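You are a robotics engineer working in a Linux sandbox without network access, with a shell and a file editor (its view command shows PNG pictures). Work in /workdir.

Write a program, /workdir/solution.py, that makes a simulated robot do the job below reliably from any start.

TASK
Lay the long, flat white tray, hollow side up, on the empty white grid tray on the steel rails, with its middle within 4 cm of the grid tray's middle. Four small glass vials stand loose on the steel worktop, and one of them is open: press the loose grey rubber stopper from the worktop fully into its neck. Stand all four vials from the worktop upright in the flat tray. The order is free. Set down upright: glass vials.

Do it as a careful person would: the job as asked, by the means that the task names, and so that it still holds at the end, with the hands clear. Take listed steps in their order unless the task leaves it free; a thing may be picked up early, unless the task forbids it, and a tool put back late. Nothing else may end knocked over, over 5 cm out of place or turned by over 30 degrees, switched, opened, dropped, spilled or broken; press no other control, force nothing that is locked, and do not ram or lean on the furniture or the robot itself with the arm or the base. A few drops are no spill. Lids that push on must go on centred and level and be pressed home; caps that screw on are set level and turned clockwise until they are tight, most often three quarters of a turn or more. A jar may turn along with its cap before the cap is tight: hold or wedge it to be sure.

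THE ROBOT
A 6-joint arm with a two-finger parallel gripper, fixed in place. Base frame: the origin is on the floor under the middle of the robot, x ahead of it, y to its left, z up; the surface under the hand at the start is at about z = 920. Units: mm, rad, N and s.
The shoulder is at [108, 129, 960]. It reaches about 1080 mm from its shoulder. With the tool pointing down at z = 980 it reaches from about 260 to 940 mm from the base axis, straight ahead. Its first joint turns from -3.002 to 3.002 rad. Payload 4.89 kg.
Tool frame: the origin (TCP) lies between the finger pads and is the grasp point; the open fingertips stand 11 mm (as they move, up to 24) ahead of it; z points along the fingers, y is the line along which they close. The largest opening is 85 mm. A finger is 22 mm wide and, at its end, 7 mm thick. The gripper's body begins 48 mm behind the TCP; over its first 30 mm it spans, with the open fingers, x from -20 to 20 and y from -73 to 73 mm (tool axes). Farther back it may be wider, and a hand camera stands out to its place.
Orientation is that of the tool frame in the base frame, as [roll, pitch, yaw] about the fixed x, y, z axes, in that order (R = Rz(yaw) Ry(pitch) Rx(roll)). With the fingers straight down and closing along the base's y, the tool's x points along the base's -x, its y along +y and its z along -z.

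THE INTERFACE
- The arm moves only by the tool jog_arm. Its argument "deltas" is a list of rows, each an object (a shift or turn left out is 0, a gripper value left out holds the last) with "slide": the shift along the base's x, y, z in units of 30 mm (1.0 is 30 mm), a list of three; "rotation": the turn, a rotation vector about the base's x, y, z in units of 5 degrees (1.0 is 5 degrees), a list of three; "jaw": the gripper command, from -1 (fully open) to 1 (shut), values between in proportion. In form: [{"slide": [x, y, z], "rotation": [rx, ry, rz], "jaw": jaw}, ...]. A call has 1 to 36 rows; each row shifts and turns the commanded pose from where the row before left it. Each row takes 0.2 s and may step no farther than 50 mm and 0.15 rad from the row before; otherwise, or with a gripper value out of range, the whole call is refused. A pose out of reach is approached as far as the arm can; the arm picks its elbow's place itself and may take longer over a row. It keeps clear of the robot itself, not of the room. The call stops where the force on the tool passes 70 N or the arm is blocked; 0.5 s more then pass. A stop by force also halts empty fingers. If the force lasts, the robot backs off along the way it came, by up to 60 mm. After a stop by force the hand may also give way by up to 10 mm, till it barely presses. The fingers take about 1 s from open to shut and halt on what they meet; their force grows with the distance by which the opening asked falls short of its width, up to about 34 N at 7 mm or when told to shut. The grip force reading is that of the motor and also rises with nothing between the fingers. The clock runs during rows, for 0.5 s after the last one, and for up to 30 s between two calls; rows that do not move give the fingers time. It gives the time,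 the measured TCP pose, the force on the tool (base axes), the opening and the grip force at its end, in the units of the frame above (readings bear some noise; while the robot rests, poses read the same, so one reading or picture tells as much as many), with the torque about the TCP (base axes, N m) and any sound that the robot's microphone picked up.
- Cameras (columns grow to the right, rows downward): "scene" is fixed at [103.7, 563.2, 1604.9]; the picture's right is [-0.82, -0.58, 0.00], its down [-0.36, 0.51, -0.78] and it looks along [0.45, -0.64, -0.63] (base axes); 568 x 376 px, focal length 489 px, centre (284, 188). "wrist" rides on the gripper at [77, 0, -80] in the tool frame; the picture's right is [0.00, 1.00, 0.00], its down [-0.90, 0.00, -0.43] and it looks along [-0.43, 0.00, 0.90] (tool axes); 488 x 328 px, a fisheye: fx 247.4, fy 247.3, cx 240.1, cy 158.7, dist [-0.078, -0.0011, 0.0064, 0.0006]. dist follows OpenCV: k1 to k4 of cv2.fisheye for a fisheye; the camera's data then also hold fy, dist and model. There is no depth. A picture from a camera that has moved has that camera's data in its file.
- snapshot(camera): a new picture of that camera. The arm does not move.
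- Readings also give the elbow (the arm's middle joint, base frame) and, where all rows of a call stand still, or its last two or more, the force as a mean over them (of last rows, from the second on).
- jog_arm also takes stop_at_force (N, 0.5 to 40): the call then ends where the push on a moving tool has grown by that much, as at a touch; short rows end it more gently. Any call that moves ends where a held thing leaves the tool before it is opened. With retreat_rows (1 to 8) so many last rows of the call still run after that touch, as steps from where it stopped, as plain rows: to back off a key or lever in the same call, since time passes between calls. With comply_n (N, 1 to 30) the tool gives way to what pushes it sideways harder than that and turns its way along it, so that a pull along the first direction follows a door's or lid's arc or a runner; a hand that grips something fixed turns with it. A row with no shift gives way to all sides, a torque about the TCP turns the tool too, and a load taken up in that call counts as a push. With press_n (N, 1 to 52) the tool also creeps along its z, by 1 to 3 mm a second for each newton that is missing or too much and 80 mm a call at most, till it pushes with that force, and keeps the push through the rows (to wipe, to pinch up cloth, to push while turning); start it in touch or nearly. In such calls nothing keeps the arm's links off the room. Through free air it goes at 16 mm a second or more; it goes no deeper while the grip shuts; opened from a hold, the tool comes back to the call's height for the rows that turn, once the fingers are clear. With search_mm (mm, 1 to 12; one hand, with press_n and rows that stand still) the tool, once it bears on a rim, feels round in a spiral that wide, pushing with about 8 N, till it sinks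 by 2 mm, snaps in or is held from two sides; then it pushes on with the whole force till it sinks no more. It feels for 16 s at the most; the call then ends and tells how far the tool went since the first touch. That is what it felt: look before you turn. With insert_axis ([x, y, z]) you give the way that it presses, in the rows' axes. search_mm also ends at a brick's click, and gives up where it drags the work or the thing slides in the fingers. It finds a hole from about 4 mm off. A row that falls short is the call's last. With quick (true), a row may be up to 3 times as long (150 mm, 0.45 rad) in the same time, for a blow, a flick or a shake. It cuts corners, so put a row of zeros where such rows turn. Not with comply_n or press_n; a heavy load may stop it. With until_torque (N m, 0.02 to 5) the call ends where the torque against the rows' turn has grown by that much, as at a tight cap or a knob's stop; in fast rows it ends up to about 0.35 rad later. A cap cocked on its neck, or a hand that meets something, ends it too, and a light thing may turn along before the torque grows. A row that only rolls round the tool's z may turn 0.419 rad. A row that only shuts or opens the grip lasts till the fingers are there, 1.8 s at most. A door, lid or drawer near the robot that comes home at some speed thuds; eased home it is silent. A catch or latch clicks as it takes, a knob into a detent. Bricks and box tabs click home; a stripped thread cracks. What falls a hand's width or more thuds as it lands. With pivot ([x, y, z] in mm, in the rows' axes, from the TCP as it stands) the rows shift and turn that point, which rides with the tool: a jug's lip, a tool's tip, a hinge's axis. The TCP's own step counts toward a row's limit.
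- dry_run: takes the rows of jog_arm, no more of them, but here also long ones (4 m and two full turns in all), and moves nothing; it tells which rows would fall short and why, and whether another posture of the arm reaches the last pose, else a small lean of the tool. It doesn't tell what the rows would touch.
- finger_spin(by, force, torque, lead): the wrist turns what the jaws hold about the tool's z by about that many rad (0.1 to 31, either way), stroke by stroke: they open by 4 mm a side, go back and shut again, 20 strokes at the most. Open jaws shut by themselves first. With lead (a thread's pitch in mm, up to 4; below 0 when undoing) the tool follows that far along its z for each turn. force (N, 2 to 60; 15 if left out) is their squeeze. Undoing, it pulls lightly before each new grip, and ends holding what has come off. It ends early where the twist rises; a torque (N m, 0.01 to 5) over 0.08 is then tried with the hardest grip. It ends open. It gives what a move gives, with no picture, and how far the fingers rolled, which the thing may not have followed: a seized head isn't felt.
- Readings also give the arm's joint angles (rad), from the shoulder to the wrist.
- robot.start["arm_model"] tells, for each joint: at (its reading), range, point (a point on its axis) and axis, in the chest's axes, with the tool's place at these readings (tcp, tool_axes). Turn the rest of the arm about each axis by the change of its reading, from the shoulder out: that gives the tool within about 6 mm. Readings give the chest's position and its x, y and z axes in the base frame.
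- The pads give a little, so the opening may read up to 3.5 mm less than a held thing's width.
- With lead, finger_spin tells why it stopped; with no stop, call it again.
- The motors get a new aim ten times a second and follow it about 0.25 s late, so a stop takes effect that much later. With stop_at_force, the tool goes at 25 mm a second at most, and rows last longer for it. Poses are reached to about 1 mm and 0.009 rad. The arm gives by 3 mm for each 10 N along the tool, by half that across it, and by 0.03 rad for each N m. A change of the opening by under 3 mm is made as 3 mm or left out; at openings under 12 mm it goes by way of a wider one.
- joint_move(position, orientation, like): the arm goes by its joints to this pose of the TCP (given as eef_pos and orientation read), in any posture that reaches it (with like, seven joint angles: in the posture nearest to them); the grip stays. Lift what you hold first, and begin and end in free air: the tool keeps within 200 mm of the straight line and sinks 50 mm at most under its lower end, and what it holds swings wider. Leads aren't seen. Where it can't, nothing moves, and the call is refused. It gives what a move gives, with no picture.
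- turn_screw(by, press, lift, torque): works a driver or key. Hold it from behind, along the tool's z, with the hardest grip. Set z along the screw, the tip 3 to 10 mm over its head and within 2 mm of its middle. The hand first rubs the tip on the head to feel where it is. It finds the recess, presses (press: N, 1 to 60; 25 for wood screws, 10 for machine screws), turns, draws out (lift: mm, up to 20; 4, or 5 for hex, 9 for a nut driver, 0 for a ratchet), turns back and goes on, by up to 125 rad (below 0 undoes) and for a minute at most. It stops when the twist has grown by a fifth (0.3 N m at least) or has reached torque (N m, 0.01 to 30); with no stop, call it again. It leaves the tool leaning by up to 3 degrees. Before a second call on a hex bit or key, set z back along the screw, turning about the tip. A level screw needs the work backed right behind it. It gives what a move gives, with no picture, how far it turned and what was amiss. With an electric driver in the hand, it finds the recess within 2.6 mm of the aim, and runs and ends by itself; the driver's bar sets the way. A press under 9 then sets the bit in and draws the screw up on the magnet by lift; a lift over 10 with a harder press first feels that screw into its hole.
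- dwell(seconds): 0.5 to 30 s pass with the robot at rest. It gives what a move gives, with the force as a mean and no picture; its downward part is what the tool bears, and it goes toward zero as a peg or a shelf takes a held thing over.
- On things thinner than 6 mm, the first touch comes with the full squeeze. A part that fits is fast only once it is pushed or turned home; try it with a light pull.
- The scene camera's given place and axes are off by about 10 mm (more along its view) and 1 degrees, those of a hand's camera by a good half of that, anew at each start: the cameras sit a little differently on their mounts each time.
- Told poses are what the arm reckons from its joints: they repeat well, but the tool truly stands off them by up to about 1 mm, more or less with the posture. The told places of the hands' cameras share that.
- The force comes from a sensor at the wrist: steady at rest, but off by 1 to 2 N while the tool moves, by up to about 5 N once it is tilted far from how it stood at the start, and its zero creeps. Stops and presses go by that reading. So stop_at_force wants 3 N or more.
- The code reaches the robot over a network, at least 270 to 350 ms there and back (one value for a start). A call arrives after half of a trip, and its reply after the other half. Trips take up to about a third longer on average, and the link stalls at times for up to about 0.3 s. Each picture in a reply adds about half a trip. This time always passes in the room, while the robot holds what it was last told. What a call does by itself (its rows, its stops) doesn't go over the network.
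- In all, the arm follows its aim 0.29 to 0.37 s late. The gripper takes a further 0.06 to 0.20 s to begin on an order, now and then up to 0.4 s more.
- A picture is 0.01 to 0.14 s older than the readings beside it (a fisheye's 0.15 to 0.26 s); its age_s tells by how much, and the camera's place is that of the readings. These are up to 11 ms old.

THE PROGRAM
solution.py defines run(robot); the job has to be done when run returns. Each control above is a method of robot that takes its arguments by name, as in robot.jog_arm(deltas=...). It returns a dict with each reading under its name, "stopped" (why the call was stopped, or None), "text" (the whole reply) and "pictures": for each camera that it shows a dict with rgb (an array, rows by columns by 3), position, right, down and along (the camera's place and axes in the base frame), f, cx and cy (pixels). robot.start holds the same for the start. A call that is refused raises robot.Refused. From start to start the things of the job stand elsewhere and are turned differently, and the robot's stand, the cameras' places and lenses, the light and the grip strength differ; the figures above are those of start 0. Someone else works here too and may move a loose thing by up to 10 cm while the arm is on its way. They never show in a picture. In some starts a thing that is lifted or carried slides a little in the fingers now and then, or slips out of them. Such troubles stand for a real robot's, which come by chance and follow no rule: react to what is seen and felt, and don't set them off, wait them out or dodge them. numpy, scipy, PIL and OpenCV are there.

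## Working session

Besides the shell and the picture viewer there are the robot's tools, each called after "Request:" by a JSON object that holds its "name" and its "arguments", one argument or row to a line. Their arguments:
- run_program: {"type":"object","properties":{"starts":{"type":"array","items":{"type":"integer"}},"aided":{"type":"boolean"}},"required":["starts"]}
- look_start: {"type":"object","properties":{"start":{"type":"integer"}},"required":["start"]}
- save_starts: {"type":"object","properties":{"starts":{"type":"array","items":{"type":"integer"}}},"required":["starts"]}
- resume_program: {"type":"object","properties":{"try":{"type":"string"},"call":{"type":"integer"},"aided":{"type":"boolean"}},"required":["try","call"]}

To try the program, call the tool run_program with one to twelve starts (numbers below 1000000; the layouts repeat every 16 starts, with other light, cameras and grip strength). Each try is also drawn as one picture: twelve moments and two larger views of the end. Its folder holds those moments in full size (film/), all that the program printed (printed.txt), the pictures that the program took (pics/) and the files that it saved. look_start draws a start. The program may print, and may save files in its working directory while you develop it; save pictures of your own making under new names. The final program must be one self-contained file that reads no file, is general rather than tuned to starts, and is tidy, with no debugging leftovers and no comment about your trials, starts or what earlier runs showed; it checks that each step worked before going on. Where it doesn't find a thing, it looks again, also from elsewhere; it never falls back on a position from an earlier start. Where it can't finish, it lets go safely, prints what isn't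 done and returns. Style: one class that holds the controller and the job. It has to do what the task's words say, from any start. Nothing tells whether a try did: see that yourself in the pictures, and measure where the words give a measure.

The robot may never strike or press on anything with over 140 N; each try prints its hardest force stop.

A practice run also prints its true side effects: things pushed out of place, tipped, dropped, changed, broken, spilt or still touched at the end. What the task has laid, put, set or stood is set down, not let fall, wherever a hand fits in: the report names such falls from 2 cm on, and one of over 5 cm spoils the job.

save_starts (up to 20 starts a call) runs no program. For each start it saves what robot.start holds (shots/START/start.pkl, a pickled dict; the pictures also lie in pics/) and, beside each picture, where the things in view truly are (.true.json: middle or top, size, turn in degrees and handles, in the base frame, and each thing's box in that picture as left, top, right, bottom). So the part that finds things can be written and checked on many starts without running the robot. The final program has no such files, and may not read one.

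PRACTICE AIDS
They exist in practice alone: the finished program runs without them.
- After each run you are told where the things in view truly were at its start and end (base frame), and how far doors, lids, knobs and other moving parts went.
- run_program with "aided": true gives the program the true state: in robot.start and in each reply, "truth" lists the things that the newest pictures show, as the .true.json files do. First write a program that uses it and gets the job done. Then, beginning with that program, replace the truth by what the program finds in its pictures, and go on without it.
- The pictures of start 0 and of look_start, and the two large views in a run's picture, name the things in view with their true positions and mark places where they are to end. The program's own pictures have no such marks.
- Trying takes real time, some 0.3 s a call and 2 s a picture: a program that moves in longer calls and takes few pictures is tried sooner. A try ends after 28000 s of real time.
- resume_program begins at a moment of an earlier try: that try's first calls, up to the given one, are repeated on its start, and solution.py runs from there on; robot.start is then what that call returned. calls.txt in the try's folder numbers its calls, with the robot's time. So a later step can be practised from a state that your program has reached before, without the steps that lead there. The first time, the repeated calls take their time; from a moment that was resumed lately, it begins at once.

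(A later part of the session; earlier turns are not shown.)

Request:
{"name": "run_program", "arguments": {
  "starts": [1,2,3,4,5,6,7,8],
  "aided": true
}}

```text
start 1: the program ran to its end; ended at 187 s after 107 calls; force stops 0; side effects: none; picture: runs/005_start1/film.png
truly, at the start (base frame, mm): flat white tray middle [450.0, -304.0, 929.0], turned 153.0 degrees; central grid tray top top [816.0, -176.0, 948.0], turned -90.0 degrees; glass vial middle [420.0, -92.0, 944.0], turned 95.0 degrees; flat tray well top [450.0, -304.0, 925.0], turned 153.0 degrees; stoppered vial middle [550.0, -444.0, 944.0], turned -90.0 degrees; stoppered vial middle [430.0, -454.0, 944.0], turned -90.0 degrees; stoppered vial middle [530.0, 166.0, 944.0], turned -90.0 degrees; rubber stopper middle [550.0, -444.0, 966.0], turned -90.0 degrees; rubber stopper middle [530.0, 166.0, 966.0], turned -90.0 degrees; rubber stopper middle [430.0, -454.0, 966.0], turned -90.0 degrees; rubber stopper middle [420.0, 150.0, 925.0], turned -90.0 degrees; central grid tray middle [816.0, -176.0, 934.0], turned -90.0 degrees
truly, at the end (base frame, mm): flat white tray middle [805.0, -176.0, 957.0], turned -180.0 degrees; central grid tray top top [817.0, -176.0, 948.0], turned -90.0 degrees; glass vial middle [815.0, -176.0, 977.0], turned 99.0 degrees; flat tray well top [805.0, -176.0, 953.0], turned -180.0 degrees; stoppered vial middle [775.0, -176.0, 977.0], turned -90.0 degrees; stoppered vial middle [735.0, -176.0, 977.0], turned -90.0 degrees; stoppered vial middle [694.0, -175.0, 977.0], turned -90.0 degrees; rubber stopper middle [694.0, -175.0, 999.0], turned -90.0 degrees; rubber stopper middle [735.0, -176.0, 999.0], turned -90.0 degrees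; rubber stopper middle [775.0, -176.0, 999.0], turned -90.0 degrees; rubber stopper middle [815.0, -176.0, 999.0], turned -64.0 degrees; central grid tray middle [817.0, -176.0, 934.0], turned -90.0 degrees
truly, parts that move: infeed switch turns from 0 (shut) to 60 (open) degrees: 0 at the start, 0 to 0 on the way, 0 at the end; main switch turns from 0 (shut) to 60 (open) degrees: 60 at the start, 60 to 60 on the way, 60 at the end; lane stop peg slides from 0 (shut) to 25 (open) mm: 0 at the start, 0 to 0 on the way, 0 at the end; doser plunger slides from 0 (shut) to 20 (open) mm: -0 at the start, -0 to -0 on the way, -0 at the end; outfeed switch turns from 0 (shut) to 60 (open) degrees: 0 at the start, 0 to 0 on the way, 0 at the end; fill button slides from 0 (shut) to 4 (open) mm: -0 at the start, -0 to -0 on the way, -0 at the end; turntable switch turns from 0 (shut) to 60 (open) degrees: 0 at the start, 0 to 0 on the way, 0 at the end; reset button slides from 0 (shut) to 4 (open) mm: -0 at the start, -0 to -0 on the way, -0 at the end
11: the force on the tool changed by as much as was asked; the commanded pose now lies on the r 
136.4 None [775.7, -176.2, 999.1] F [0.8, 1.1, 0.1] w 40.0 0.1  
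138.0 [ 775. -176. 1040.] [775.1, -176.7, 1040.4] F [0.5, 0.4, -0.6] w 40.0 0.0  
   T stoppered vial [775.0, -176.0, 977.0] -90.0 0 
139.7 [ 745. -176. 1060.] [744.1, -175.5, 1059.9] F [0.8, 0.7, -0.2] w 40.0 0.0  
# vial 2
140.9 [ 744.1 -175.5 1050. ] [744.8, -175.8, 1049.4] F [1.5, 0.3, 0.5] w 40.0 0.0  
144.0 [ 430. -454. 1050.] [429.6, -453.6, 1051.0] F [0.2, 0.8, 0.1] w 49.9 0.1  
   T stoppered vial [430.0, -454.0, 944.0] -90.0 0 
146.6 [ 430. -454.  964.] [429.9, -454.5, 963.8] F [1.5, 1.0, 0.2] w 44.7 0.1  
149.1 None [429.9, -454.5, 963.9] F [1.1, 0.9, 0.3] w 22.4 31.5  
151.1 [ 430. -454. 1030.] [430.4, -453.6, 1029.7] F [0.8, 0.7, -0.6] w 22.4 31.7  
155.1 [ 735. -176. 1025.] [735.3, -176.4, 1025.5] F [0.4, 0.5, -0.9] w 22.4 32.3  
   T stoppered vial [735.0, -177.0, 1006.0] -90.0 0 
158.9 [ 735. -176.  985.] [735.2, -176.5, 997.0] F [0.4, 0.7, 0.8] w 22.4 32.1 stopped in row 12: the force on the tool changed by as much as was asked; the commanded pose now lies on the r 
160.5 None [735.2, -176.6, 996.9] F [0.4, 1.1, 0.3] w 40.3 0.2  
162.1 [ 735. -176. 1040.] [734.6, -176.1, 1040.3] F [-0.3, -0.1, -0.5] w 40.3 0.0  
   T stoppered vial [735.0, -176.0, 977.0] -90.0 0 
163.8 [ 705. -176. 1060.] [705.5, -175.7, 1059.3] F [0.2, 0.1, -1.0] w 40.3 0.0  
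# vial 3
165.0 [ 705.5 -175.7 1050. ] [705.4, -175.9, 1050.7] F [0.9, 0.9, 0.2] w 40.3 0.0  
167.8 [ 530.  166. 1050.] [529.4, 166.2, 1049.4] F [0.8, 0.6, -0.6] w 50.4 0.1  
   T stoppered vial [530.0, 166.0, 944.0] -90.0 0 
170.5 [530. 166. 964.] [530.9, 166.6, 964.5] F [0.8, 0.7, 0.0] w 45.2 0.0  
172.9 None [530.9, 166.7, 964.7] F [0.8, 0.7, 0.0] w 22.4 28.4  
174.9 [ 530.  166. 1030.] [529.1, 165.5, 1030.0] F [0.7, 0.5, -1.2] w 22.4 28.5  
178.6 [ 695. -176. 1025.] [695.8, -176.9, 1024.7] F [1.0, 0.3, -0.2] w 22.4 28.1  
   T stoppered vial [695.0, -176.0, 1004.0] -90.0 0 
182.3 [ 695. -176.  985.] [695.0, -174.7, 997.6] F [1.4, -0.1, 1.0] w 22.4 28.1 stopped in row 12: the force on the tool changed by as much as was asked; the commanded pose now lies on the r 
184.0 None [694.9, -174.7, 997.6] F [1.1, -0.5, 0.4] w 40.0 0.1  
185.6 [ 695. -176. 1040.] [694.8, -176.7, 1039.7] F [0.7, 0.8, -1.1] w 40.0 0.1  
   T stoppered vial [694.0, -175.0, 977.0] -90.0 0 
187.2 [ 665. -176. 1060.] [665.6, -175.5, 1059.8] F [0.4, 1.0, 0.6] w 40.0 0.1

start 2: the program ran to its end; ended at 172 s after 95 calls; force stops 0; side effects: none; picture: runs/005_start2/film.png
truly, at the start (base frame, mm): flat white tray middle [522.0, 144.0, 929.0], turned 95.0 degrees; central grid tray top top [816.0, -126.0, 948.0], turned -90.0 degrees; glass vial middle [623.0, 445.0, 944.0], turned 124.0 degrees; flat tray well top [522.0, 144.0, 925.0], turned 95.0 degrees; stoppered vial middle [550.0, -155.0, 944.0], turned -90.0 degrees; stoppered vial middle [430.0, -165.0, 944.0], turned -90.0 degrees; stoppered vial middle [530.0, 455.0, 944.0], turned -90.0 degrees; rubber stopper middle [530.0, 455.0, 966.0], turned -90.0 degrees; rubber stopper middle [420.0, 200.0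, 925.0], turned -90.0 degrees; doser plunger middle [575.0, 750.0, 1138.0], slid to -0.0 (shut 0.0, open 20.0)
truly, at the end (base frame, mm): flat white tray middle [805.0, -126.0, 957.0], turned 180.0 degrees; central grid tray top top [816.0, -126.0, 948.0], turned -90.0 degrees; glass vial middle [814.0, -126.0, 977.0], turned 124.0 degrees; flat tray well top [805.0, -126.0, 953.0], turned 180.0 degrees; stoppered vial middle [775.0, -126.0, 977.0], turned -90.0 degrees; stoppered vial middle [735.0, -126.0, 977.0], turned -90.0 degrees; stoppered vial middle [694.0, -126.0, 977.0], turned -90.0 degrees; rubber stopper middle [694.0, -126.0, 999.0], turned -90.0 degrees; rubber stopper middle [735.0, -126.0, 999.0], turned -90.0 degrees; rubber stopper middle [775.0, -126.0, 999.0], turned -90.0 degrees; rubber stopper middle [814.0, -126.0, 999.0], turned -90.0 degrees; central grid tray middle [816.0, -126.0, 934.0], turned -90.0 degrees
truly, parts that move: doser plunger slides from 0 (shut) to 20 (open) mm: -0 at the start, -0 to -0 on the way, -0 at the end; infeed switch turns from 0 (shut) to 60 (open) degrees: 0 at the start, 0 to 0 on the way, 0 at the end; main switch turns from 0 (shut) to 60 (open) degrees: 60 at the start, 60 to 60 on the way, 60 at the end; lane stop peg slides from 0 (shut) to 25 (open) mm: 0 at the start, 0 to 0 on the way, 0 at the end
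 the force on the tool changed by as much as was asked; the commanded pose now lies on the r 
119.1 None [775.6, -126.3, 996.9] F [0.7, 0.1, 0.3] w 40.4 0.1  
120.8 [ 775. -126. 1040.] [774.3, -126.2, 1040.0] F [0.1, 0.0, -0.5] w 40.4 0.0  
   T stoppered vial [775.0, -126.0, 977.0] -90.0 0 
122.4 [ 745. -126. 1060.] [745.9, -125.6, 1059.7] F [0.2, 0.4, -0.2] w 40.4 0.1  
# vial 2
123.6 [ 745.9 -125.6 1050. ] [746.1, -125.7, 1050.6] F [0.0, -0.1, 0.8] w 40.4 0.2  
126.2 [ 430. -165. 1050.] [429.2, -164.4, 1049.5] F [0.7, 0.3, 0.1] w 50.4 0.1  
   T stoppered vial [430.0, -165.0, 944.0] -90.0 0 
128.8 [ 430. -165.  964.] [430.3, -166.0, 964.4] F [-0.1, 0.6, 0.5] w 45.2 0.3  
131.3 None [430.2, -166.0, 964.5] F [-0.1, 0.3, 0.5] w 22.4 30.5  
133.5 [ 430. -165. 1030.] [429.8, -164.5, 1030.0] F [0.8, 0.9, -0.4] w 22.4 29.8  
136.6 [ 735. -126. 1025.] [734.8, -125.8, 1024.5] F [0.4, 0.8, -0.9] w 22.4 30.2  
   T stoppered vial [735.0, -126.0, 1004.0] -90.0 0 
140.3 [ 735. -126.  985.] [734.7, -126.2, 997.4] F [0.5, 0.6, 1.4] w 22.4 30.1 stopped in row 12: the force on the tool changed by as much as was asked; the commanded pose now lies on the r 
142.4 None [734.7, -126.2, 997.4] F [0.3, 0.6, 0.8] w 40.0 0.1  
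144.0 [ 735. -126. 1040.] [734.6, -125.8, 1039.5] F [-0.2, 1.1, 0.3] w 40.4 0.1  
   T stoppered vial [735.0, -126.0, 977.0] -90.0 0 
145.6 [ 705. -126. 1060.] [705.6, -126.0, 1060.1] F [0.5, 0.7, 0.1] w 40.0 0.1  
# vial 3
146.8 [ 705.6 -126.  1050. ] [705.4, -126.0, 1049.8] F [0.1, 0.9, 0.4] w 40.0 0.2  
150.8 [ 530.  455. 1050.] [530.2, 455.0, 1050.5] F [-0.1, -0.1, -0.2] w 50.0 0.0  
   T stoppered vial [530.0, 455.0, 944.0] -90.0 0 
153.4 [530. 455. 964.] [530.7, 455.2, 963.9] F [0.4, 0.2, 0.0] w 45.2 0.0  
155.9 None [530.8, 455.1, 963.8] F [0.2, 0.1, -0.1] w 22.4 30.4  
157.9 [ 530.  455. 1030.] [529.9, 455.2, 1029.4] F [0.3, 0.4, 0.0] w 22.4 30.5  
163.1 [ 695. -126. 1025.] [695.8, -126.8, 1025.9] F [0.2, 0.5, 0.1] w 22.4 30.3  
   T stoppered vial [695.0, -127.0, 1006.0] -90.0 1 
166.8 [ 695. -126.  985.] [694.4, -125.8, 996.8] F [0.9, -0.4, 0.7] w 22.4 30.0 stopped in row 12: the force on the tool changed by as much as was asked; the commanded pose now lies on the r 
168.5 None [694.3, -125.7, 996.8] F [0.5, -0.2, -0.2] w 40.4 0.1  
170.1 [ 695. -126. 1040.] [694.8, -125.5, 1040.0] F [0.3, 1.1, -0.1] w 40.4 0.0  
   T stoppered vial [694.0, -126.0, 977.0] -90.0 0 
171.9 [ 665. -126. 1060.] [664.7, -126.8, 1059.1] F [0.8, 0.3, -0.9] w 40.4 0.1

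start 3: the program crashed; ended at 45 s after 27 calls; force stops 0; side effects: none; picture: runs/005_start3/film.png
truly, at the start (base frame, mm): flat white tray middle [469.0, 57.0, 929.0], turned -8.0 degrees; central grid tray top top [866.0, -176.0, 948.0], turned -90.0 degrees; glass vial middle [546.0, 286.0, 944.0], turned 177.0 degrees; flat tray well top [469.0, 57.0, 925.0], turned -8.0 degrees; stoppered vial middle [600.0, -158.0, 944.0], turned -90.0 degrees; stoppered vial middle [480.0, -168.0, 944.0], turned -90.0 degrees; stoppered vial middle [580.0, 452.0, 944.0], turned -90.0 degrees; rubber stopper middle [470.0, 150.0, 925.0], turned -90.0 degrees
truly, at the end (base frame, mm): flat white tray middle [490.0, -38.0, 929.0], turned -8.0 degrees; central grid tray top top [866.0, -176.0, 948.0], turned -90.0 degrees; glass vial middle [547.0, 286.0, 944.0], turned 177.0 degrees; flat tray well top [490.0, -38.0, 925.0], turned -8.0 degrees; stoppered vial middle [600.0, -158.0, 944.0], turned -90.0 degrees; stoppered vial middle [480.0, -168.0, 944.0], turned -90.0 degrees; stoppered vial middle [580.0, 452.0, 944.0], turned -90.0 degrees; rubber stopper middle [547.0, 286.0, 966.0], turned -91.0 degrees; rubber stopper middle [580.0, 452.0, 966.0], turned -90.0 degrees; doser plunger middle [625.0, 700.0, 1138.0], slid to -0.0 (shut 0.0, open 20.0)
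truly, parts that move: main switch turns from 0 (shut) to 60 (open) degrees: 60 at the start, 60 to 60 on the way, 60 at the end; infeed switch turns from 0 (shut) to 60 (open) degrees: 0 at the start, 0 to 0 on the way, 0 at the end; lane stop peg slides from 0 (shut) to 25 (open) mm: 0 at the start, 0 to 0 on the way, 0 at the end; doser plunger slides from 0 (shut) to 20 (open) mm: -0 at the start, -0 to -0 on the way, -0 at the end
 50 1200] [520.3, 51.4, 1200.3] F [0.6, 0.3, 0.6] w 85.2 0.0  
11.1 [ 520  400 1200] [520.6, 399.2, 1200.1] F [0.5, 1.3, -0.4] w 85.2 0.1  
{'flat white tray': [[469.0, 57.0, 929.0]], 'stoppered vial': [[600.0, -158.0, 944.0], [480.0, -168.0, 944.0], [580.0, 452.0, 944.0]], 'rubber stopper': [[470.0, 150.0, 925.0]], 'glass vial': [[546.0, 286.0, 944.0]]}
# stopper
14.9 [ 470.  150. 1020.] [469.6, 150.6, 1020.8] F [1.0, 0.8, -0.1] w 50.4 0.0  
   T rubber stopper [470.0, 150.0, 925.0] -90.0 0 
17.4 [470.  150.  950.5] [470.6, 150.5, 950.3] F [0.9, 1.0, 0.4] w 36.5 0.1  
19.6 None [470.6, 150.5, 950.3] F [0.5, 1.1, 0.5] w 17.5 26.1  
   T rubber stopper [470.0, 150.0, 926.0] -90.0 0 
22.1 [ 470.  150. 1012.] [469.6, 149.8, 1011.5] F [0.1, 0.9, -0.3] w 17.5 26.8  
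24.4 [ 546.  286. 1012.] [545.9, 286.2, 1012.5] F [0.5, -0.1, 0.0] w 17.5 26.4  
   T glass vial [546.0, 286.0, 944.0] 177.0 0 
26.1 [ 546.  286. 1003.] [546.3, 286.2, 1002.8] F [1.1, 0.5, 0.2] w 18.7 30.7  
   T rubber stopper [546.0, 286.0, 978.0] -91.0 1 
27.8 [ 546.3  286.2 1003. ] [546.3, 286.2, 1002.8] F [1.1, 0.1, -0.6] w 19.2 31.2  
30.2 [546.3 286.2 985. ] [546.6, 286.3, 992.2] F [1.0, -0.3, 0.7] w 19.2 31.4 stopped in row 8: the force on the tool changed by as much as was asked; the commanded pose now lies on the ro 
31.8 None [546.6, 286.3, 992.2] F [1.3, -0.1, 0.4] w 34.8 0.1  
33.0 [ 546.3  286.2 1005. ] [545.9, 285.8, 1005.0] F [0.6, -0.1, 0.3] w 34.8 0.0  
   T glass vial [546.0, 286.0, 944.0] 177.0 0 
35.3 [ 546.  286. 1005.] [545.9, 285.9, 1004.9] F [0.6, -0.4, 0.0] w 0.0 29.8  
36.4 None [545.9, 285.9, 1004.9] F [0.6, -0.4, 0.0] w 0.0 29.7  
38.7 [546. 286. 990.] [546.2, 285.9, 996.3] F [0.4, 1.1, 1.2] w 0.0 26.8 stopped in row 7: the force on the tool changed by as much as was asked; the commanded pose now lies on the ro 
42.7 None [547.3, 286.2, 994.3] F [-1.4, 0.0, 35.4] w 0.0 26.7  snap
44.5 [ 546.  286. 1045.] [545.2, 286.1, 1029.2] F [0.6, 0.7, -0.8] w 0.0 30.1  
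   T rubber stopper [547.0, 286.0, 966.0] -91.0 0 
# tray
Traceback (most recent call last):
  File "solution.py", line 78, in run
    tr=get('flat white tray')[0]; g=get('central grid tray')[0]['centre']
                                    ~~~~~~~~~~~~~~~~~~~~~~~~^^^
IndexError: list index out of range

start 4: the program ran to its end; ended at 171 s after 95 calls; force stops 0; side effects: none; picture: runs/005_start4/film.png
truly, at the start (base frame, mm): flat white tray middle [457.0, -52.0, 929.0], turned -65.0 degrees; central grid tray top top [816.0, -176.0, 948.0], turned -90.0 degrees; glass vial middle [449.0, 350.0, 944.0], turned -165.0 degrees; flat tray well top [457.0, -52.0, 925.0], turned -65.0 degrees; stoppered vial middle [550.0, -267.0, 944.0], turned -90.0 degrees; stoppered vial middle [430.0, -277.0, 944.0], turned -90.0 degrees; stoppered vial middle [530.0, 343.0, 944.0], turned -90.0 degrees; rubber stopper middle [430.0, -277.0, 966.0], turned -90.0 degrees; rubber stopper middle [550.0, -267.0, 966.0], turned -90.0 degrees; rubber stopper middle [420.0, 150.0, 925.0], turned -90.0 degrees
truly, at the end (base frame, mm): flat white tray middle [805.0, -177.0, 957.0], turned 0.0 degrees; central grid tray top top [816.0, -176.0, 948.0], turned -90.0 degrees; glass vial middle [815.0, -177.0, 977.0], turned -165.0 degrees; flat tray well top [805.0, -177.0, 953.0], turned 0.0 degrees; stoppered vial middle [774.0, -177.0, 977.0], turned -91.0 degrees; stoppered vial middle [734.0, -177.0, 977.0], turned -91.0 degrees; stoppered vial middle [694.0, -176.0, 977.0], turned -90.0 degrees; rubber stopper middle [694.0, -176.0, 999.0], turned -90.0 degrees; rubber stopper middle [734.0, -177.0, 999.0], turned -91.0 degrees; rubber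 stopper middle [774.0, -177.0, 999.0], turned -91.0 degrees; rubber stopper middle [815.0, -177.0, 999.0], turned -90.0 degrees; central grid tray middle [816.0, -176.0, 934.0], turned -90.0 degrees
truly, parts that move: infeed switch turns from 0 (shut) to 60 (open) degrees: 0 at the start, 0 to 0 on the way, 0 at the end; main switch turns from 0 (shut) to 60 (open) degrees: 60 at the start, 60 to 60 on the way, 60 at the end; lane stop peg slides from 0 (shut) to 25 (open) mm: 0 at the start, 0 to 0 on the way, 0 at the end; doser plunger slides from 0 (shut) to 20 (open) mm: -0 at the start, -0 to -0 on the way, -0 at the end
 changed by as much as was asked; the commanded pose now lies on the r 
117.3 None [774.6, -177.4, 997.4] F [-0.1, -0.3, 0.3] w 40.0 0.0  
118.8 [ 775. -177. 1040.] [774.7, -177.4, 1039.5] F [0.1, -0.5, -0.2] w 40.0 0.1  
   T stoppered vial [774.0, -177.0, 977.0] -91.0 0 
120.6 [ 745. -177. 1060.] [744.8, -176.0, 1059.6] F [-0.5, -0.1, -0.2] w 40.0 0.1  
# vial 2
121.8 [ 744.8 -176.  1050. ] [744.9, -176.8, 1050.3] F [0.2, -0.6, 0.1] w 40.0 0.0  
124.3 [ 430. -277. 1050.] [429.1, -276.3, 1050.7] F [-0.1, -0.6, 0.0] w 50.0 0.0  
   T stoppered vial [430.0, -277.0, 944.0] -90.0 0 
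127.0 [ 430. -277.  964.] [430.4, -276.8, 963.4] F [0.0, -0.7, -0.4] w 45.2 0.0  
129.4 None [430.4, -276.8, 963.7] F [0.1, -0.7, 0.0] w 22.4 34.5  
131.4 [ 430. -277. 1030.] [430.2, -276.6, 1030.0] F [-0.1, -0.9, -0.4] w 22.4 34.5  
134.6 [ 735. -177. 1025.] [734.6, -177.2, 1024.7] F [0.0, -0.3, -0.3] w 22.4 34.8  
   T stoppered vial [734.0, -177.0, 1005.0] -91.0 0 
138.5 [ 735. -177.  985.] [734.6, -177.3, 996.5] F [0.5, -0.4, 0.9] w 22.4 34.3 stopped in row 12: the force on the tool changed by as much as was asked; the commanded pose now lies on the r 
140.1 None [734.6, -177.3, 996.5] F [0.2, 0.1, 0.5] w 40.4 0.1  
141.7 [ 735. -177. 1040.] [734.8, -176.8, 1040.6] F [0.2, -0.2, -0.3] w 40.4 0.0  
   T stoppered vial [734.0, -177.0, 977.0] -91.0 0 
143.4 [ 705. -177. 1060.] [704.8, -176.7, 1059.0] F [-0.5, -0.2, -0.3] w 40.4 0.0  
# vial 3
144.6 [ 704.8 -176.7 1050. ] [704.9, -176.7, 1050.4] F [0.0, -0.1, 0.5] w 40.4 0.1  
149.1 [ 530.  343. 1050.] [530.3, 342.6, 1050.6] F [-0.5, 0.0, -0.8] w 50.4 0.1  
   T stoppered vial [530.0, 343.0, 944.0] -90.0 0 
152.8 [530. 343. 964.] [529.4, 343.3, 964.1] F [-0.2, -0.3, 0.0] w 45.2 0.0  
155.2 None [529.5, 343.3, 964.2] F [0.1, -0.4, 0.1] w 22.4 33.8  
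157.3 [ 530.  343. 1030.] [529.5, 343.1, 1030.1] F [0.1, -0.3, -0.6] w 22.4 34.3  
162.1 [ 695. -177. 1025.] [695.9, -177.8, 1024.2] F [0.0, -0.1, -0.4] w 22.4 34.2  
   T stoppered vial [696.0, -177.0, 1004.0] -90.0 1 
165.9 [ 695. -177.  985.] [694.3, -176.5, 997.4] F [0.2, -0.1, 0.9] w 22.4 33.8 stopped in row 12: the force on the tool changed by as much as was asked; the commanded pose now lies on the r 
167.5 None [694.3, -176.6, 997.4] F [-0.6, 0.0, 0.0] w 40.0 0.0  
169.1 [ 695. -177. 1040.] [695.0, -176.9, 1040.2] F [0.6, -0.1, -1.0] w 40.0 0.0  
   T stoppered vial [694.0, -176.0, 977.0] -90.0 0 
170.9 [ 665. -177. 1060.] [665.0, -176.9, 1058.8] F [0.4, -0.3, 0.0] w 40.0 0.1

start 5: the program crashed; ended at 47 s after 27 calls; force stops 0; side effects: none; picture: runs/005_start5/film.png
truly, at the start (base frame, mm): flat white tray middle [523.0, 2.0, 929.0], turned -18.0 degrees; central grid tray top top [916.0, -176.0, 948.0], turned -90.0 degrees; glass vial middle [722.0, 433.0, 944.0], turned -52.0 degrees; flat tray well top [523.0, 2.0, 925.0], turned -18.0 degrees; stoppered vial middle [650.0, -301.0, 944.0], turned -90.0 degrees; stoppered vial middle [530.0, -311.0, 944.0], turned -90.0 degrees; stoppered vial middle [630.0, 309.0, 944.0], turned -90.0 degrees; rubber stopper middle [520.0, 150.0, 925.0], turned -90.0 degrees; rubber stopper middle [630.0, 309.0, 966.0], turned -90.0 degrees; lane stop peg middle [820.0, 305.0, 928.0], slid to 0.0 (shut 0.0, open 25.0)
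truly, at the end (base frame, mm): flat white tray middle [523.0, 2.0, 929.0], turned -18.0 degrees; central grid tray top top [916.0, -176.0, 948.0], turned -90.0 degrees; glass vial middle [721.0, 433.0, 944.0], turned -52.0 degrees; stoppered vial middle [650.0, -301.0, 944.0], turned -90.0 degrees; stoppered vial middle [630.0, 309.0, 944.0], turned -90.0 degrees; rubber stopper middle [721.0, 433.0, 966.0], turned -90.0 degrees; rubber stopper middle [630.0, 309.0, 966.0], turned -90.0 degrees; lane stop peg middle [820.0, 305.0, 928.0], slid to 0.0 (shut 0.0, open 25.0); glass vial middle [1093.0, 361.0, 939.0], turned 61.0 degrees; glass vial middle [1093.0, 328.0, 939.0], turned 98.0 degrees; glass vial middle [1093.0, 296.0, 939.0], turned 135.0 degrees; glass vial middle [1093.0, 263.0, 939.0], turned 172.0 degrees; glass vial middle [1130.0, 361.0, 939.0], turned -77.0 degrees; glass vial middle [1130.0, 328.0, 939.0], turned -40.0 degrees; glass vial middle [1093.0, 231.0, 939.0], turned -151.0 degrees; glass vial middle [1130.0, 296.0, 939.0], turned -3.0 degrees
truly, parts that move: lane stop peg slides from 0 (shut) to 25 (open) mm: 0 at the start, 0 to 0 on the way, 0 at the end; infeed switch turns from 0 (shut) to 60 (open) degrees: 0 at the start, 0 to 0 on the way, 0 at the end; doser plunger slides from 0 (shut) to 20 (open) mm: -0 at the start, -0 to -0 on the way, -0 at the end
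520.6, 51.1, 1199.4] F [0.1, -0.3, 0.2] w 85.2 0.2  
9.9 [ 520  400 1200] [519.4, 400.0, 1200.6] F [-0.3, 0.0, -0.1] w 85.2 0.1  
{'flat white tray': [[523.0, 2.0, 929.0]], 'stoppered vial': [[650.0, -301.0, 944.0], [530.0, -311.0, 944.0], [630.0, 309.0, 944.0]], 'glass vial': [[722.0, 433.0, 944.0]], 'rubber stopper': [[520.0, 150.0, 925.0]]}
# stopper
13.0 [ 520.  150. 1020.] [520.3, 149.4, 1019.4] F [-0.4, 1.2, 0.2] w 50.4 0.1  
   T rubber stopper [520.0, 150.0, 925.0] -90.0 0 
15.7 [520.  150.  950.5] [520.1, 150.1, 950.3] F [-0.4, 0.5, 0.6] w 36.4 0.1  
18.4 None [520.1, 150.2, 950.7] F [0.0, 0.4, 0.1] w 17.6 31.5  
   T rubber stopper [520.0, 150.0, 926.0] -90.0 1 
21.1 [ 520.  150. 1012.] [520.1, 150.2, 1012.6] F [-0.3, 0.1, -0.4] w 17.6 31.5  
24.7 [ 722.  433. 1012.] [721.6, 433.4, 1010.9] F [-0.2, 0.2, -0.1] w 18.8 34.4  
   T glass vial [722.0, 433.0, 944.0] -52.0 0 
26.7 [ 722.  433. 1003.] [721.9, 433.3, 1003.3] F [0.0, -0.1, 0.3] w 19.2 35.8  
   T rubber stopper [722.0, 433.0, 978.0] -89.0 1 
28.5 [ 721.9  433.3 1003. ] [721.9, 433.3, 1002.6] F [0.4, 0.4, 0.4] w 19.2 36.0  
31.0 [721.9 433.3 985. ] [721.8, 433.3, 993.0] F [-0.5, 0.4, 1.3] w 19.2 35.8 stopped in row 8: the force on the tool changed by as much as was asked; the commanded pose now lies on the ro 
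32.7 None [721.8, 433.3, 993.1] F [-0.4, 0.3, 0.7] w 34.8 0.0  
34.0 [ 721.9  433.3 1005. ] [721.9, 433.3, 1004.6] F [0.5, -0.1, -0.1] w 34.8 0.0  
   T glass vial [722.0, 433.0, 944.0] -52.0 0 
36.5 [ 722.  433. 1005.] [722.5, 433.1, 1005.1] F [-0.4, -0.1, -0.1] w 0.0 28.9  
37.8 None [722.5, 433.1, 1005.0] F [-0.3, 0.0, -0.3] w 0.0 29.0  
40.0 [722. 433. 990.] [722.0, 433.1, 997.6] F [-0.2, 0.1, 1.4] w 0.0 26.0 stopped in row 7: the force on the tool changed by as much as was asked; the commanded pose now lies on the ro 
44.0 None [722.4, 433.2, 995.4] F [-0.6, -0.3, 33.9] w 0.0 25.7  snap
45.9 [ 722.  433. 1045.] [721.5, 433.0, 1025.4] F [-0.8, -0.2, -0.7] w 0.0 29.5  
   T rubber stopper [721.0, 433.0, 966.0] -90.0 0 
# tray
Traceback (most recent call last):
  File "solution.py", line 78, in run
    tr=get('flat white tray')[0]; g=get('central grid tray')[0]['centre']
                                    ~~~~~~~~~~~~~~~~~~~~~~~~^^^
IndexError: list index out of range

start 6: the program crashed; ended at 44 s after 27 calls; force stops 0; side effects: none; picture: runs/005_start6/film.png
truly, at the start (base frame, mm): flat white tray middle [521.0, 78.0, 929.0], turned 175.0 degrees; central grid tray top top [916.0, -126.0, 948.0], turned -90.0 degrees; glass vial middle [591.0, 605.0, 944.0], turned 48.0 degrees; flat tray well top [521.0, 78.0, 925.0], turned 175.0 degrees; stoppered vial middle [650.0, -125.0, 944.0], turned -90.0 degrees; stoppered vial middle [530.0, -135.0, 944.0], turned -90.0 degrees; stoppered vial middle [630.0, 485.0, 944.0], turned -90.0 degrees; rubber stopper middle [630.0, 485.0, 966.0], turned -90.0 degrees; rubber stopper middle [520.0, 200.0, 925.0], turned -90.0 degrees
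truly, at the end (base frame, mm): flat white tray middle [521.0, 78.0, 929.0], turned 175.0 degrees; central grid tray top top [916.0, -126.0, 948.0], turned -90.0 degrees; glass vial middle [591.0, 606.0, 944.0], turned 48.0 degrees; flat tray well top [521.0, 78.0, 925.0], turned 175.0 degrees; stoppered vial middle [650.0, -125.0, 944.0], turned -90.0 degrees; stoppered vial middle [530.0, -135.0, 944.0], turned -90.0 degrees; stoppered vial middle [630.0, 485.0, 944.0], turned -90.0 degrees; rubber stopper middle [591.0, 606.0, 966.0], turned -90.0 degrees; rubber stopper middle [630.0, 485.0, 966.0], turned -90.0 degrees; lane stop peg middle [820.0, 355.0, 928.0], slid to 0.0 (shut 0.0, open 25.0); digital scale middle [530.0, 970.0, 929.0], turned -90.0 degrees
truly, parts that move: infeed switch turns from 0 (shut) to 60 (open) degrees: 0 at the start, 0 to 0 on the way, 0 at the end; main switch turns from 0 (shut) to 60 (open) degrees: 60 at the start, 60 to 60 on the way, 60 at the end; lane stop peg slides from 0 (shut) to 25 (open) mm: 0 at the start, 0 to 0 on the way, 0 at the end; doser plunger slides from 0 (shut) to 20 (open) mm: -0 at the start, -0 to -0 on the way, -0 at the end
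0] [520.6, 50.9, 1199.8] F [-0.1, -0.5, 0.4] w 85.3 0.0  
10.4 [ 520  400 1200] [519.8, 399.4, 1199.9] F [0.4, -0.7, 0.0] w 85.3 0.0  
{'glass vial': [[591.0, 605.0, 944.0]], 'rubber stopper': [[520.0, 200.0, 925.0]], 'flat white tray': [[521.0, 78.0, 929.0]], 'stoppered vial': [[650.0, -125.0, 944.0], [530.0, -135.0, 944.0], [630.0, 485.0, 944.0]]}
# stopper
13.1 [ 520.  200. 1020.] [519.9, 199.4, 1019.7] F [0.5, 0.4, 0.7] w 50.3 0.1  
   T rubber stopper [520.0, 200.0, 925.0] -90.0 0 
15.5 [520.  200.  950.5] [519.8, 200.6, 950.8] F [0.3, -0.7, 0.8] w 36.4 0.1  
17.2 None [519.6, 200.6, 950.9] F [0.1, -0.6, 0.6] w 18.0 22.8  
   T rubber stopper [520.0, 201.0, 925.0] -90.0 4 
19.6 [ 520.  200. 1012.] [520.0, 199.9, 1011.8] F [0.1, -0.5, 0.1] w 18.0 23.5  
23.4 [ 591.  605. 1012.] [591.5, 604.8, 1011.7] F [-0.3, -0.3, 0.2] w 18.7 26.3  
   T glass vial [591.0, 605.0, 944.0] 48.0 0 
25.0 [ 591.  605. 1003.] [591.3, 604.4, 1003.3] F [0.0, 0.2, 0.0] w 19.0 27.6  
   T rubber stopper [591.0, 605.0, 978.0] -90.0 4 
26.6 [ 591.3  604.4 1003. ] [591.3, 604.1, 1003.2] F [0.2, -0.3, 0.8] w 19.0 28.0  
29.1 [591.3 604.4 985. ] [591.4, 604.7, 993.2] F [0.3, -0.1, 1.4] w 19.0 27.8 stopped in row 9: the force on the tool changed by as much as was asked; the commanded pose now lies on the ro 
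30.6 None [591.4, 604.8, 993.2] F [0.1, -0.1, 0.2] w 34.7 0.0  
31.8 [ 591.3  604.4 1005. ] [590.8, 604.0, 1004.8] F [-0.1, -0.1, 0.4] w 34.7 0.0  
   T glass vial [591.0, 606.0, 944.0] 48.0 0 
34.0 [ 591.  606. 1005.] [591.4, 605.9, 1004.9] F [-0.1, -0.4, 0.1] w 0.0 29.4  
35.1 None [591.4, 605.9, 1004.9] F [-0.1, -0.3, 0.5] w 0.0 29.4  
37.3 [591. 606. 990.] [591.3, 606.0, 996.5] F [-0.1, 0.1, 1.2] w 0.0 26.9 stopped in row 7: the force on the tool changed by as much as was asked; the commanded pose now lies on the ro 
41.3 None [592.0, 606.5, 994.3] F [-0.8, -0.1, 35.1] w 0.0 27.5  snap
43.0 [ 591.  606. 1045.] [590.6, 605.8, 1025.7] F [-0.3, 0.1, 0.2] w 0.0 29.8  
   T rubber stopper [591.0, 606.0, 966.0] -90.0 0 
# tray
Traceback (most recent call last):
  File "solution.py", line 78, in run
    tr=get('flat white tray')[0]; g=get('central grid tray')[0]['centre']
                                    ~~~~~~~~~~~~~~~~~~~~~~~~^^^
IndexError: list index out of range

start 7: the program crashed; ended at 42 s after 27 calls; force stops 0; side effects: none; picture: runs/005_start7/film.png
truly, at the start (base frame, mm): flat white tray middle [613.0, -311.0, 929.0], turned -176.0 degrees; central grid tray top top [916.0, -126.0, 948.0], turned -90.0 degrees; glass vial middle [681.0, -90.0, 944.0], turned 161.0 degrees; flat tray well top [613.0, -311.0, 925.0], turned -176.0 degrees; stoppered vial middle [650.0, -482.0, 944.0], turned -90.0 degrees; stoppered vial middle [530.0, -492.0, 944.0], turned -90.0 degrees; stoppered vial middle [630.0, 128.0, 944.0], turned -90.0 degrees; rubber stopper middle [530.0, -492.0, 966.0], turned -90.0 degrees; rubber stopper middle [650.0, -482.0, 966.0], turned -90.0 degrees
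truly, at the end (base frame, mm): flat white tray middle [613.0, -311.0, 929.0], turned -176.0 degrees; central grid tray top top [916.0, -126.0, 948.0], turned -90.0 degrees; glass vial middle [680.0, -91.0, 944.0], turned 161.0 degrees; flat tray well top [613.0, -311.0, 925.0], turned -176.0 degrees; stoppered vial middle [650.0, -482.0, 944.0], turned -90.0 degrees; stoppered vial middle [530.0, -492.0, 944.0], turned -90.0 degrees; stoppered vial middle [630.0, 128.0, 944.0], turned -90.0 degrees; rubber stopper middle [680.0, -91.0, 966.0], turned -90.0 degrees; rubber stopper middle [630.0, 128.0, 966.0], turned -90.0 degrees; central grid tray middle [916.0, -126.0, 934.0], turned -90.0 degrees; rubber stopper middle [650.0, -482.0, 966.0], turned -90.0 degrees; rubber stopper middle [530.0, -492.0, 966.0], turned -90.0 degrees
truly, parts that move: infeed switch turns from 0 (shut) to 60 (open) degrees: 0 at the start, 0 to 0 on the way, 0 at the end; main switch turns from 0 (shut) to 60 (open) degrees: 60 at the start, 60 to 60 on the way, 60 at the end; lane stop peg slides from 0 (shut) to 25 (open) mm: 0 at the start, 0 to 0 on the way, 0 at the end; doser plunger slides from 0 (shut) to 20 (open) mm: -0 at the start, -0 to -0 on the way, -0 at the end
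] [520.7, 50.9, 1200.7] F [0.1, 0.3, 0.7] w 85.1 0.1  
7.6 [ 520  400 1200] [519.8, 399.7, 1199.8] F [0.0, -0.5, -0.1] w 85.1 0.2  
{'glass vial': [[681.0, -90.0, 944.0]], 'stoppered vial': [[650.0, -482.0, 944.0], [530.0, -492.0, 944.0], [630.0, 128.0, 944.0]], 'rubber stopper': [[520.0, 200.0, 925.0]], 'flat white tray': [[613.0, -311.0, 929.0]]}
# stopper
10.2 [ 520.  200. 1020.] [519.1, 199.0, 1020.0] F [-0.1, -0.3, 0.0] w 50.5 0.0  
   T rubber stopper [520.0, 200.0, 925.0] -90.0 0 
12.6 [520.  200.  950.5] [520.7, 200.6, 950.3] F [0.1, 0.4, -0.3] w 36.5 0.0  
14.3 None [520.7, 200.5, 950.5] F [0.1, 0.1, 0.1] w 17.9 20.8  
   T rubber stopper [520.0, 201.0, 926.0] -90.0 1 
16.7 [ 520.  200. 1012.] [520.4, 200.2, 1011.9] F [-0.1, 0.3, -0.6] w 17.9 20.3  
20.0 [ 681.  -90. 1012.] [681.5, -90.5, 1011.3] F [-0.1, 0.8, 0.0] w 18.6 22.6  
   T glass vial [681.0, -90.0, 944.0] 161.0 0 
22.5 [ 681.  -90. 1003.] [680.4, -90.3, 1003.1] F [0.1, 0.1, 0.5] w 19.4 23.9  
   T rubber stopper [680.0, -90.0, 978.0] -90.0 1 
25.1 [ 681.4  -90.3 1003. ] [681.5, -89.4, 1003.5] F [-0.3, 0.2, 0.2] w 19.4 24.1  
27.6 [681.4 -90.3 985. ] [681.4, -90.5, 992.4] F [-0.1, 0.1, 1.4] w 19.4 24.2 stopped in row 9: the force on the tool changed by as much as was asked; the commanded pose now lies on the ro 
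29.2 None [681.4, -90.5, 992.4] F [0.2, 0.4, 0.4] w 35.0 0.1  
30.3 [ 681.4  -90.3 1005. ] [681.2, -90.7, 1004.5] F [-0.3, 0.1, -0.4] w 35.0 0.1  
   T glass vial [681.0, -90.0, 944.0] 161.0 0 
32.5 [ 681.  -90. 1005.] [681.6, -89.7, 1005.0] F [-0.1, 0.1, -0.2] w 0.0 26.1  
33.6 None [681.6, -89.7, 1005.0] F [-0.1, -0.1, 0.1] w 0.0 26.4  
35.9 [681. -90. 990.] [680.8, -89.6, 996.6] F [0.0, 0.0, 1.0] w 0.0 21.7 stopped in row 8: the force on the tool changed by as much as was asked; the commanded pose now lies on the ro 
39.8 None [682.1, -90.5, 994.0] F [-1.7, 1.8, 36.0] w 0.0 22.4  snap
41.6 [ 681.  -90. 1045.] [679.1, -89.4, 1029.1] F [-0.8, 0.2, -0.2] w 0.0 25.5  
   T rubber stopper [680.0, -91.0, 966.0] -90.0 0 
# tray
Traceback (most recent call last):
  File "solution.py", line 78, in run
    tr=get('flat white tray')[0]; g=get('central grid tray')[0]['centre']
                                    ~~~~~~~~~~~~~~~~~~~~~~~~^^^
IndexError: list index out of range

start 8: the program crashed; ended at 42 s after 27 calls; force stops 0; side effects: none; picture: runs/005_start8/film.png
truly, at the start (base frame, mm): flat white tray middle [587.0, -39.0, 929.0], turned 178.0 degrees; central grid tray top top [916.0, -76.0, 948.0], turned -90.0 degrees; glass vial middle [605.0, 301.0, 944.0], turned -173.0 degrees; flat tray well top [587.0, -39.0, 925.0], turned 178.0 degrees; stoppered vial middle [650.0, -401.0, 944.0], turned -90.0 degrees; stoppered vial middle [530.0, -411.0, 944.0], turned -90.0 degrees; stoppered vial middle [630.0, 209.0, 944.0], turned -90.0 degrees; rubber stopper middle [530.0, -411.0, 966.0], turned -90.0 degrees; rubber stopper middle [650.0, -401.0, 966.0], turned -90.0 degrees; rubber stopper middle [630.0, 209.0, 966.0], turned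 -90.0 degrees
truly, at the end (base frame, mm): flat white tray middle [587.0, -39.0, 929.0], turned 178.0 degrees; central grid tray top top [916.0, -76.0, 948.0], turned -90.0 degrees; glass vial middle [606.0, 300.0, 944.0], turned -173.0 degrees; flat tray well top [587.0, -39.0, 925.0], turned 178.0 degrees; stoppered vial middle [650.0, -401.0, 944.0], turned -90.0 degrees; stoppered vial middle [530.0, -411.0, 944.0], turned -90.0 degrees; stoppered vial middle [630.0, 209.0, 944.0], turned -90.0 degrees; rubber stopper middle [606.0, 300.0, 966.0], turned -92.0 degrees; rubber stopper middle [630.0, 209.0, 966.0], turned -90.0 degrees; lane stop peg middle [820.0, 405.0, 928.0], slid to 0.0 (shut 0.0, open 25.0)
truly, parts that move: infeed switch turns from 0 (shut) to 60 (open) degrees: 0 at the start, 0 to 0 on the way, 0 at the end; main switch turns from 0 (shut) to 60 (open) degrees: 60 at the start, 60 to 60 on the way, 60 at the end; outfeed switch turns from 0 (shut) to 60 (open) degrees: 0 at the start, 0 to 0 on the way, 0 at the end; lane stop peg slides from 0 (shut) to 25 (open) mm: 0 at the start, 0 to 0 on the way, 0 at the end; doser plunger slides from 0 (shut) to 20 (open) mm: -0 at the start, -0 to -0 on the way, -0 at the end
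] [519.9, 50.4, 1200.8] F [0.1, 0.1, -0.1] w 85.1 0.1  
8.1 [ 520  400 1200] [519.7, 399.8, 1199.4] F [-0.1, 0.2, 0.1] w 85.1 0.1  
{'glass vial': [[605.0, 301.0, 944.0]], 'stoppered vial': [[650.0, -401.0, 944.0], [530.0, -411.0, 944.0], [630.0, 209.0, 944.0]], 'rubber stopper': [[520.0, 250.0, 925.0]], 'flat white tray': [[587.0, -39.0, 929.0]]}
# stopper
10.9 [ 520.  250. 1020.] [519.6, 249.3, 1020.3] F [-0.2, 0.0, 0.0] w 50.4 0.1  
   T rubber stopper [520.0, 250.0, 925.0] -90.0 0 
13.4 [520.  250.  950.5] [520.4, 249.5, 950.7] F [-0.2, -0.4, 0.2] w 36.5 0.1  
15.9 None [520.4, 249.6, 950.2] F [0.1, -0.2, 0.3] w 17.7 44.5  
   T rubber stopper [520.0, 249.0, 926.0] -90.0 2 
18.4 [ 520.  250. 1012.] [519.8, 250.1, 1012.7] F [0.4, -0.1, -0.2] w 17.7 44.3  
20.3 [ 605.  301. 1012.] [604.8, 301.1, 1011.2] F [0.0, 0.0, 0.3] w 17.7 44.5  
   T glass vial [605.0, 301.0, 944.0] -173.0 0 
22.0 [ 605.  301. 1003.] [604.7, 300.8, 1003.1] F [-0.1, 0.4, 0.0] w 18.8 44.9  
   T rubber stopper [604.0, 301.0, 979.0] -90.0 1 
23.7 [ 605.7  300.8 1003. ] [606.4, 300.8, 1003.5] F [-0.2, -0.3, 0.1] w 19.2 45.0  
26.4 [605.7 300.8 985. ] [605.8, 301.5, 992.4] F [-0.1, -0.2, 1.1] w 19.2 44.1 stopped in row 9: the force on the tool changed by as much as was asked; the commanded pose now lies on the ro 
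28.0 None [605.8, 301.3, 992.4] F [0.0, 0.1, 0.2] w 35.5 0.0  
29.2 [ 605.7  300.8 1005. ] [605.8, 300.0, 1004.6] F [0.1, 0.3, -0.5] w 35.5 0.1  
   T glass vial [606.0, 301.0, 944.0] -173.0 0 
31.6 [ 606.  301. 1005.] [605.6, 301.5, 1004.5] F [0.0, 0.3, -0.2] w 0.0 36.3  
32.9 None [605.6, 301.5, 1004.6] F [0.1, 0.6, 0.0] w 0.0 36.3  
35.3 [606. 301. 990.] [605.8, 301.2, 996.4] F [0.4, 0.4, 1.2] w 0.0 35.1 stopped in row 8: the force on the tool changed by as much as was asked; the commanded pose now lies on the ro 
39.3 None [606.5, 301.6, 994.1] F [-0.8, -0.8, 35.0] w 0.0 34.4  snap
41.1 [ 606.  301. 1045.] [605.2, 300.0, 1028.5] F [0.1, 0.5, -0.2] w 0.0 35.8  
   T rubber stopper [606.0, 300.0, 966.0] -92.0 0 
# tray
Traceback (most recent call last):
  File "solution.py", line 78, in run
    tr=get('flat white tray')[0]; g=get('central grid tray')[0]['centre']
                                    ~~~~~~~~~~~~~~~~~~~~~~~~^^^
IndexError: list index out of range
```

```bash
cd /workdir; cat > dev/collect.py <<'EOF'
import numpy as np, pickle, time
from scipy.spatial.transform import Rotation as Rot
def down(yaw):
    return Rot.from_euler('z',yaw,degrees=True).as_matrix()@np.diag([-1.,1,-1])
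class B:
    def __init__(s,robot):
        s.r=robot; s.last=robot.start; s.log=[]
    def pose(s):
        return np.array(s.last['eef_pos'],float), Rot.from_euler('xyz',s.last['orientation']).as_matrix()
    def go(s,p,R,step=48,rs=0.145):
        p0,R0=s.pose()
        d=np.array(p,float)-p0; w=Rot.from_matrix(R@R0.T).as_rotvec()
        n=int(max(1,np.ceil(np.linalg.norm(d)/step),np.ceil(np.linalg.norm(w)/rs)))
        s.last=s.r.jog_arm(deltas=[{'slide':(d/n/30).tolist(),'rotation':(np.degrees(w)/n/5).tolist()}]*n+[{}])
        if s.last['stopped']: print(np.round(p),s.last['stopped'][:80])
    def look(s,p,yaw,tag):
        s.go(p,down(yaw))
        r=s.r.snapshot(camera='wrist')
        s.log.append(dict(tag=tag,pic=r['pictures']['wrist'],pos=s.last['eef_pos'],ori=s.last['orientation'],truth=r.get('truth'),w=s.last['gripper_width']))
        return r['truth']
    def get(s,name,z=(0,955)):
        out=[]
        for l in s.log[::-1]:
            for t in l['truth']:
                if t['name']==name and z[0]<t['centre'][2]<z[1] and t['centre'][0]<1000 and all(np.hypot(*(np.array(t['centre'][:2])-o['centre'][:2]))>5 for o in out): out.append(t)
        return out
def run(robot):
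    b=B(robot)
    b.go([*b.pose()[0][:2],1190],down(0))
    for y in (-420,-200,20,240,460): b.look([450,y,1180],0,'A')
    for y in (440,230,20,-190,-400): b.look([660,y,1180],0,'B')
    b.look([780,-120,1130],0,'G')
    g=b.get('central grid tray')[0]['centre']
    b.look([g[0]-60,g[1],1100],0,'grid')
    b.look([g[0]-100,g[1]+30,1060],30,'grid')
    t=b.get('flat white tray')[0]; a=(t['yaw']+90)%180-90
    for yaw in (a,a-90*np.sign(a)): b.look([*t['centre'][:2],1100],yaw,'tray')
    c=np.array(b.get('rubber stopper')[0]['centre'][:2])
    for dx,dy,z,yaw in ((0,0,1150,0),(0,0,1040,-90),(0,0,990,0),(0,0,1040,90),(50,60,1060,45),(50,-60,1060,-45),(70,0,1040,0)):
        b.look([c[0]+dx,c[1]+dy,z],yaw,'stopper')
    c=np.array(b.get('glass vial')[0]['centre'][:2])
    for dx,dy,z,yaw in ((0,0,1060,-70),(0,0,1060,0),(0,0,1060,70),(70,0,1070,0)):
        b.look([c[0]+dx,c[1]+dy,z],yaw,'open')
    for t in b.get('stoppered vial')[:3]:
        for yaw in (0,60): b.look([*t['centre'][:2],1070],yaw,'vial')
    pickle.dump(b.log,open('log.pkl','wb'))
EOF
cp dev/collect.py solution.py
```

```text
(no output)
```

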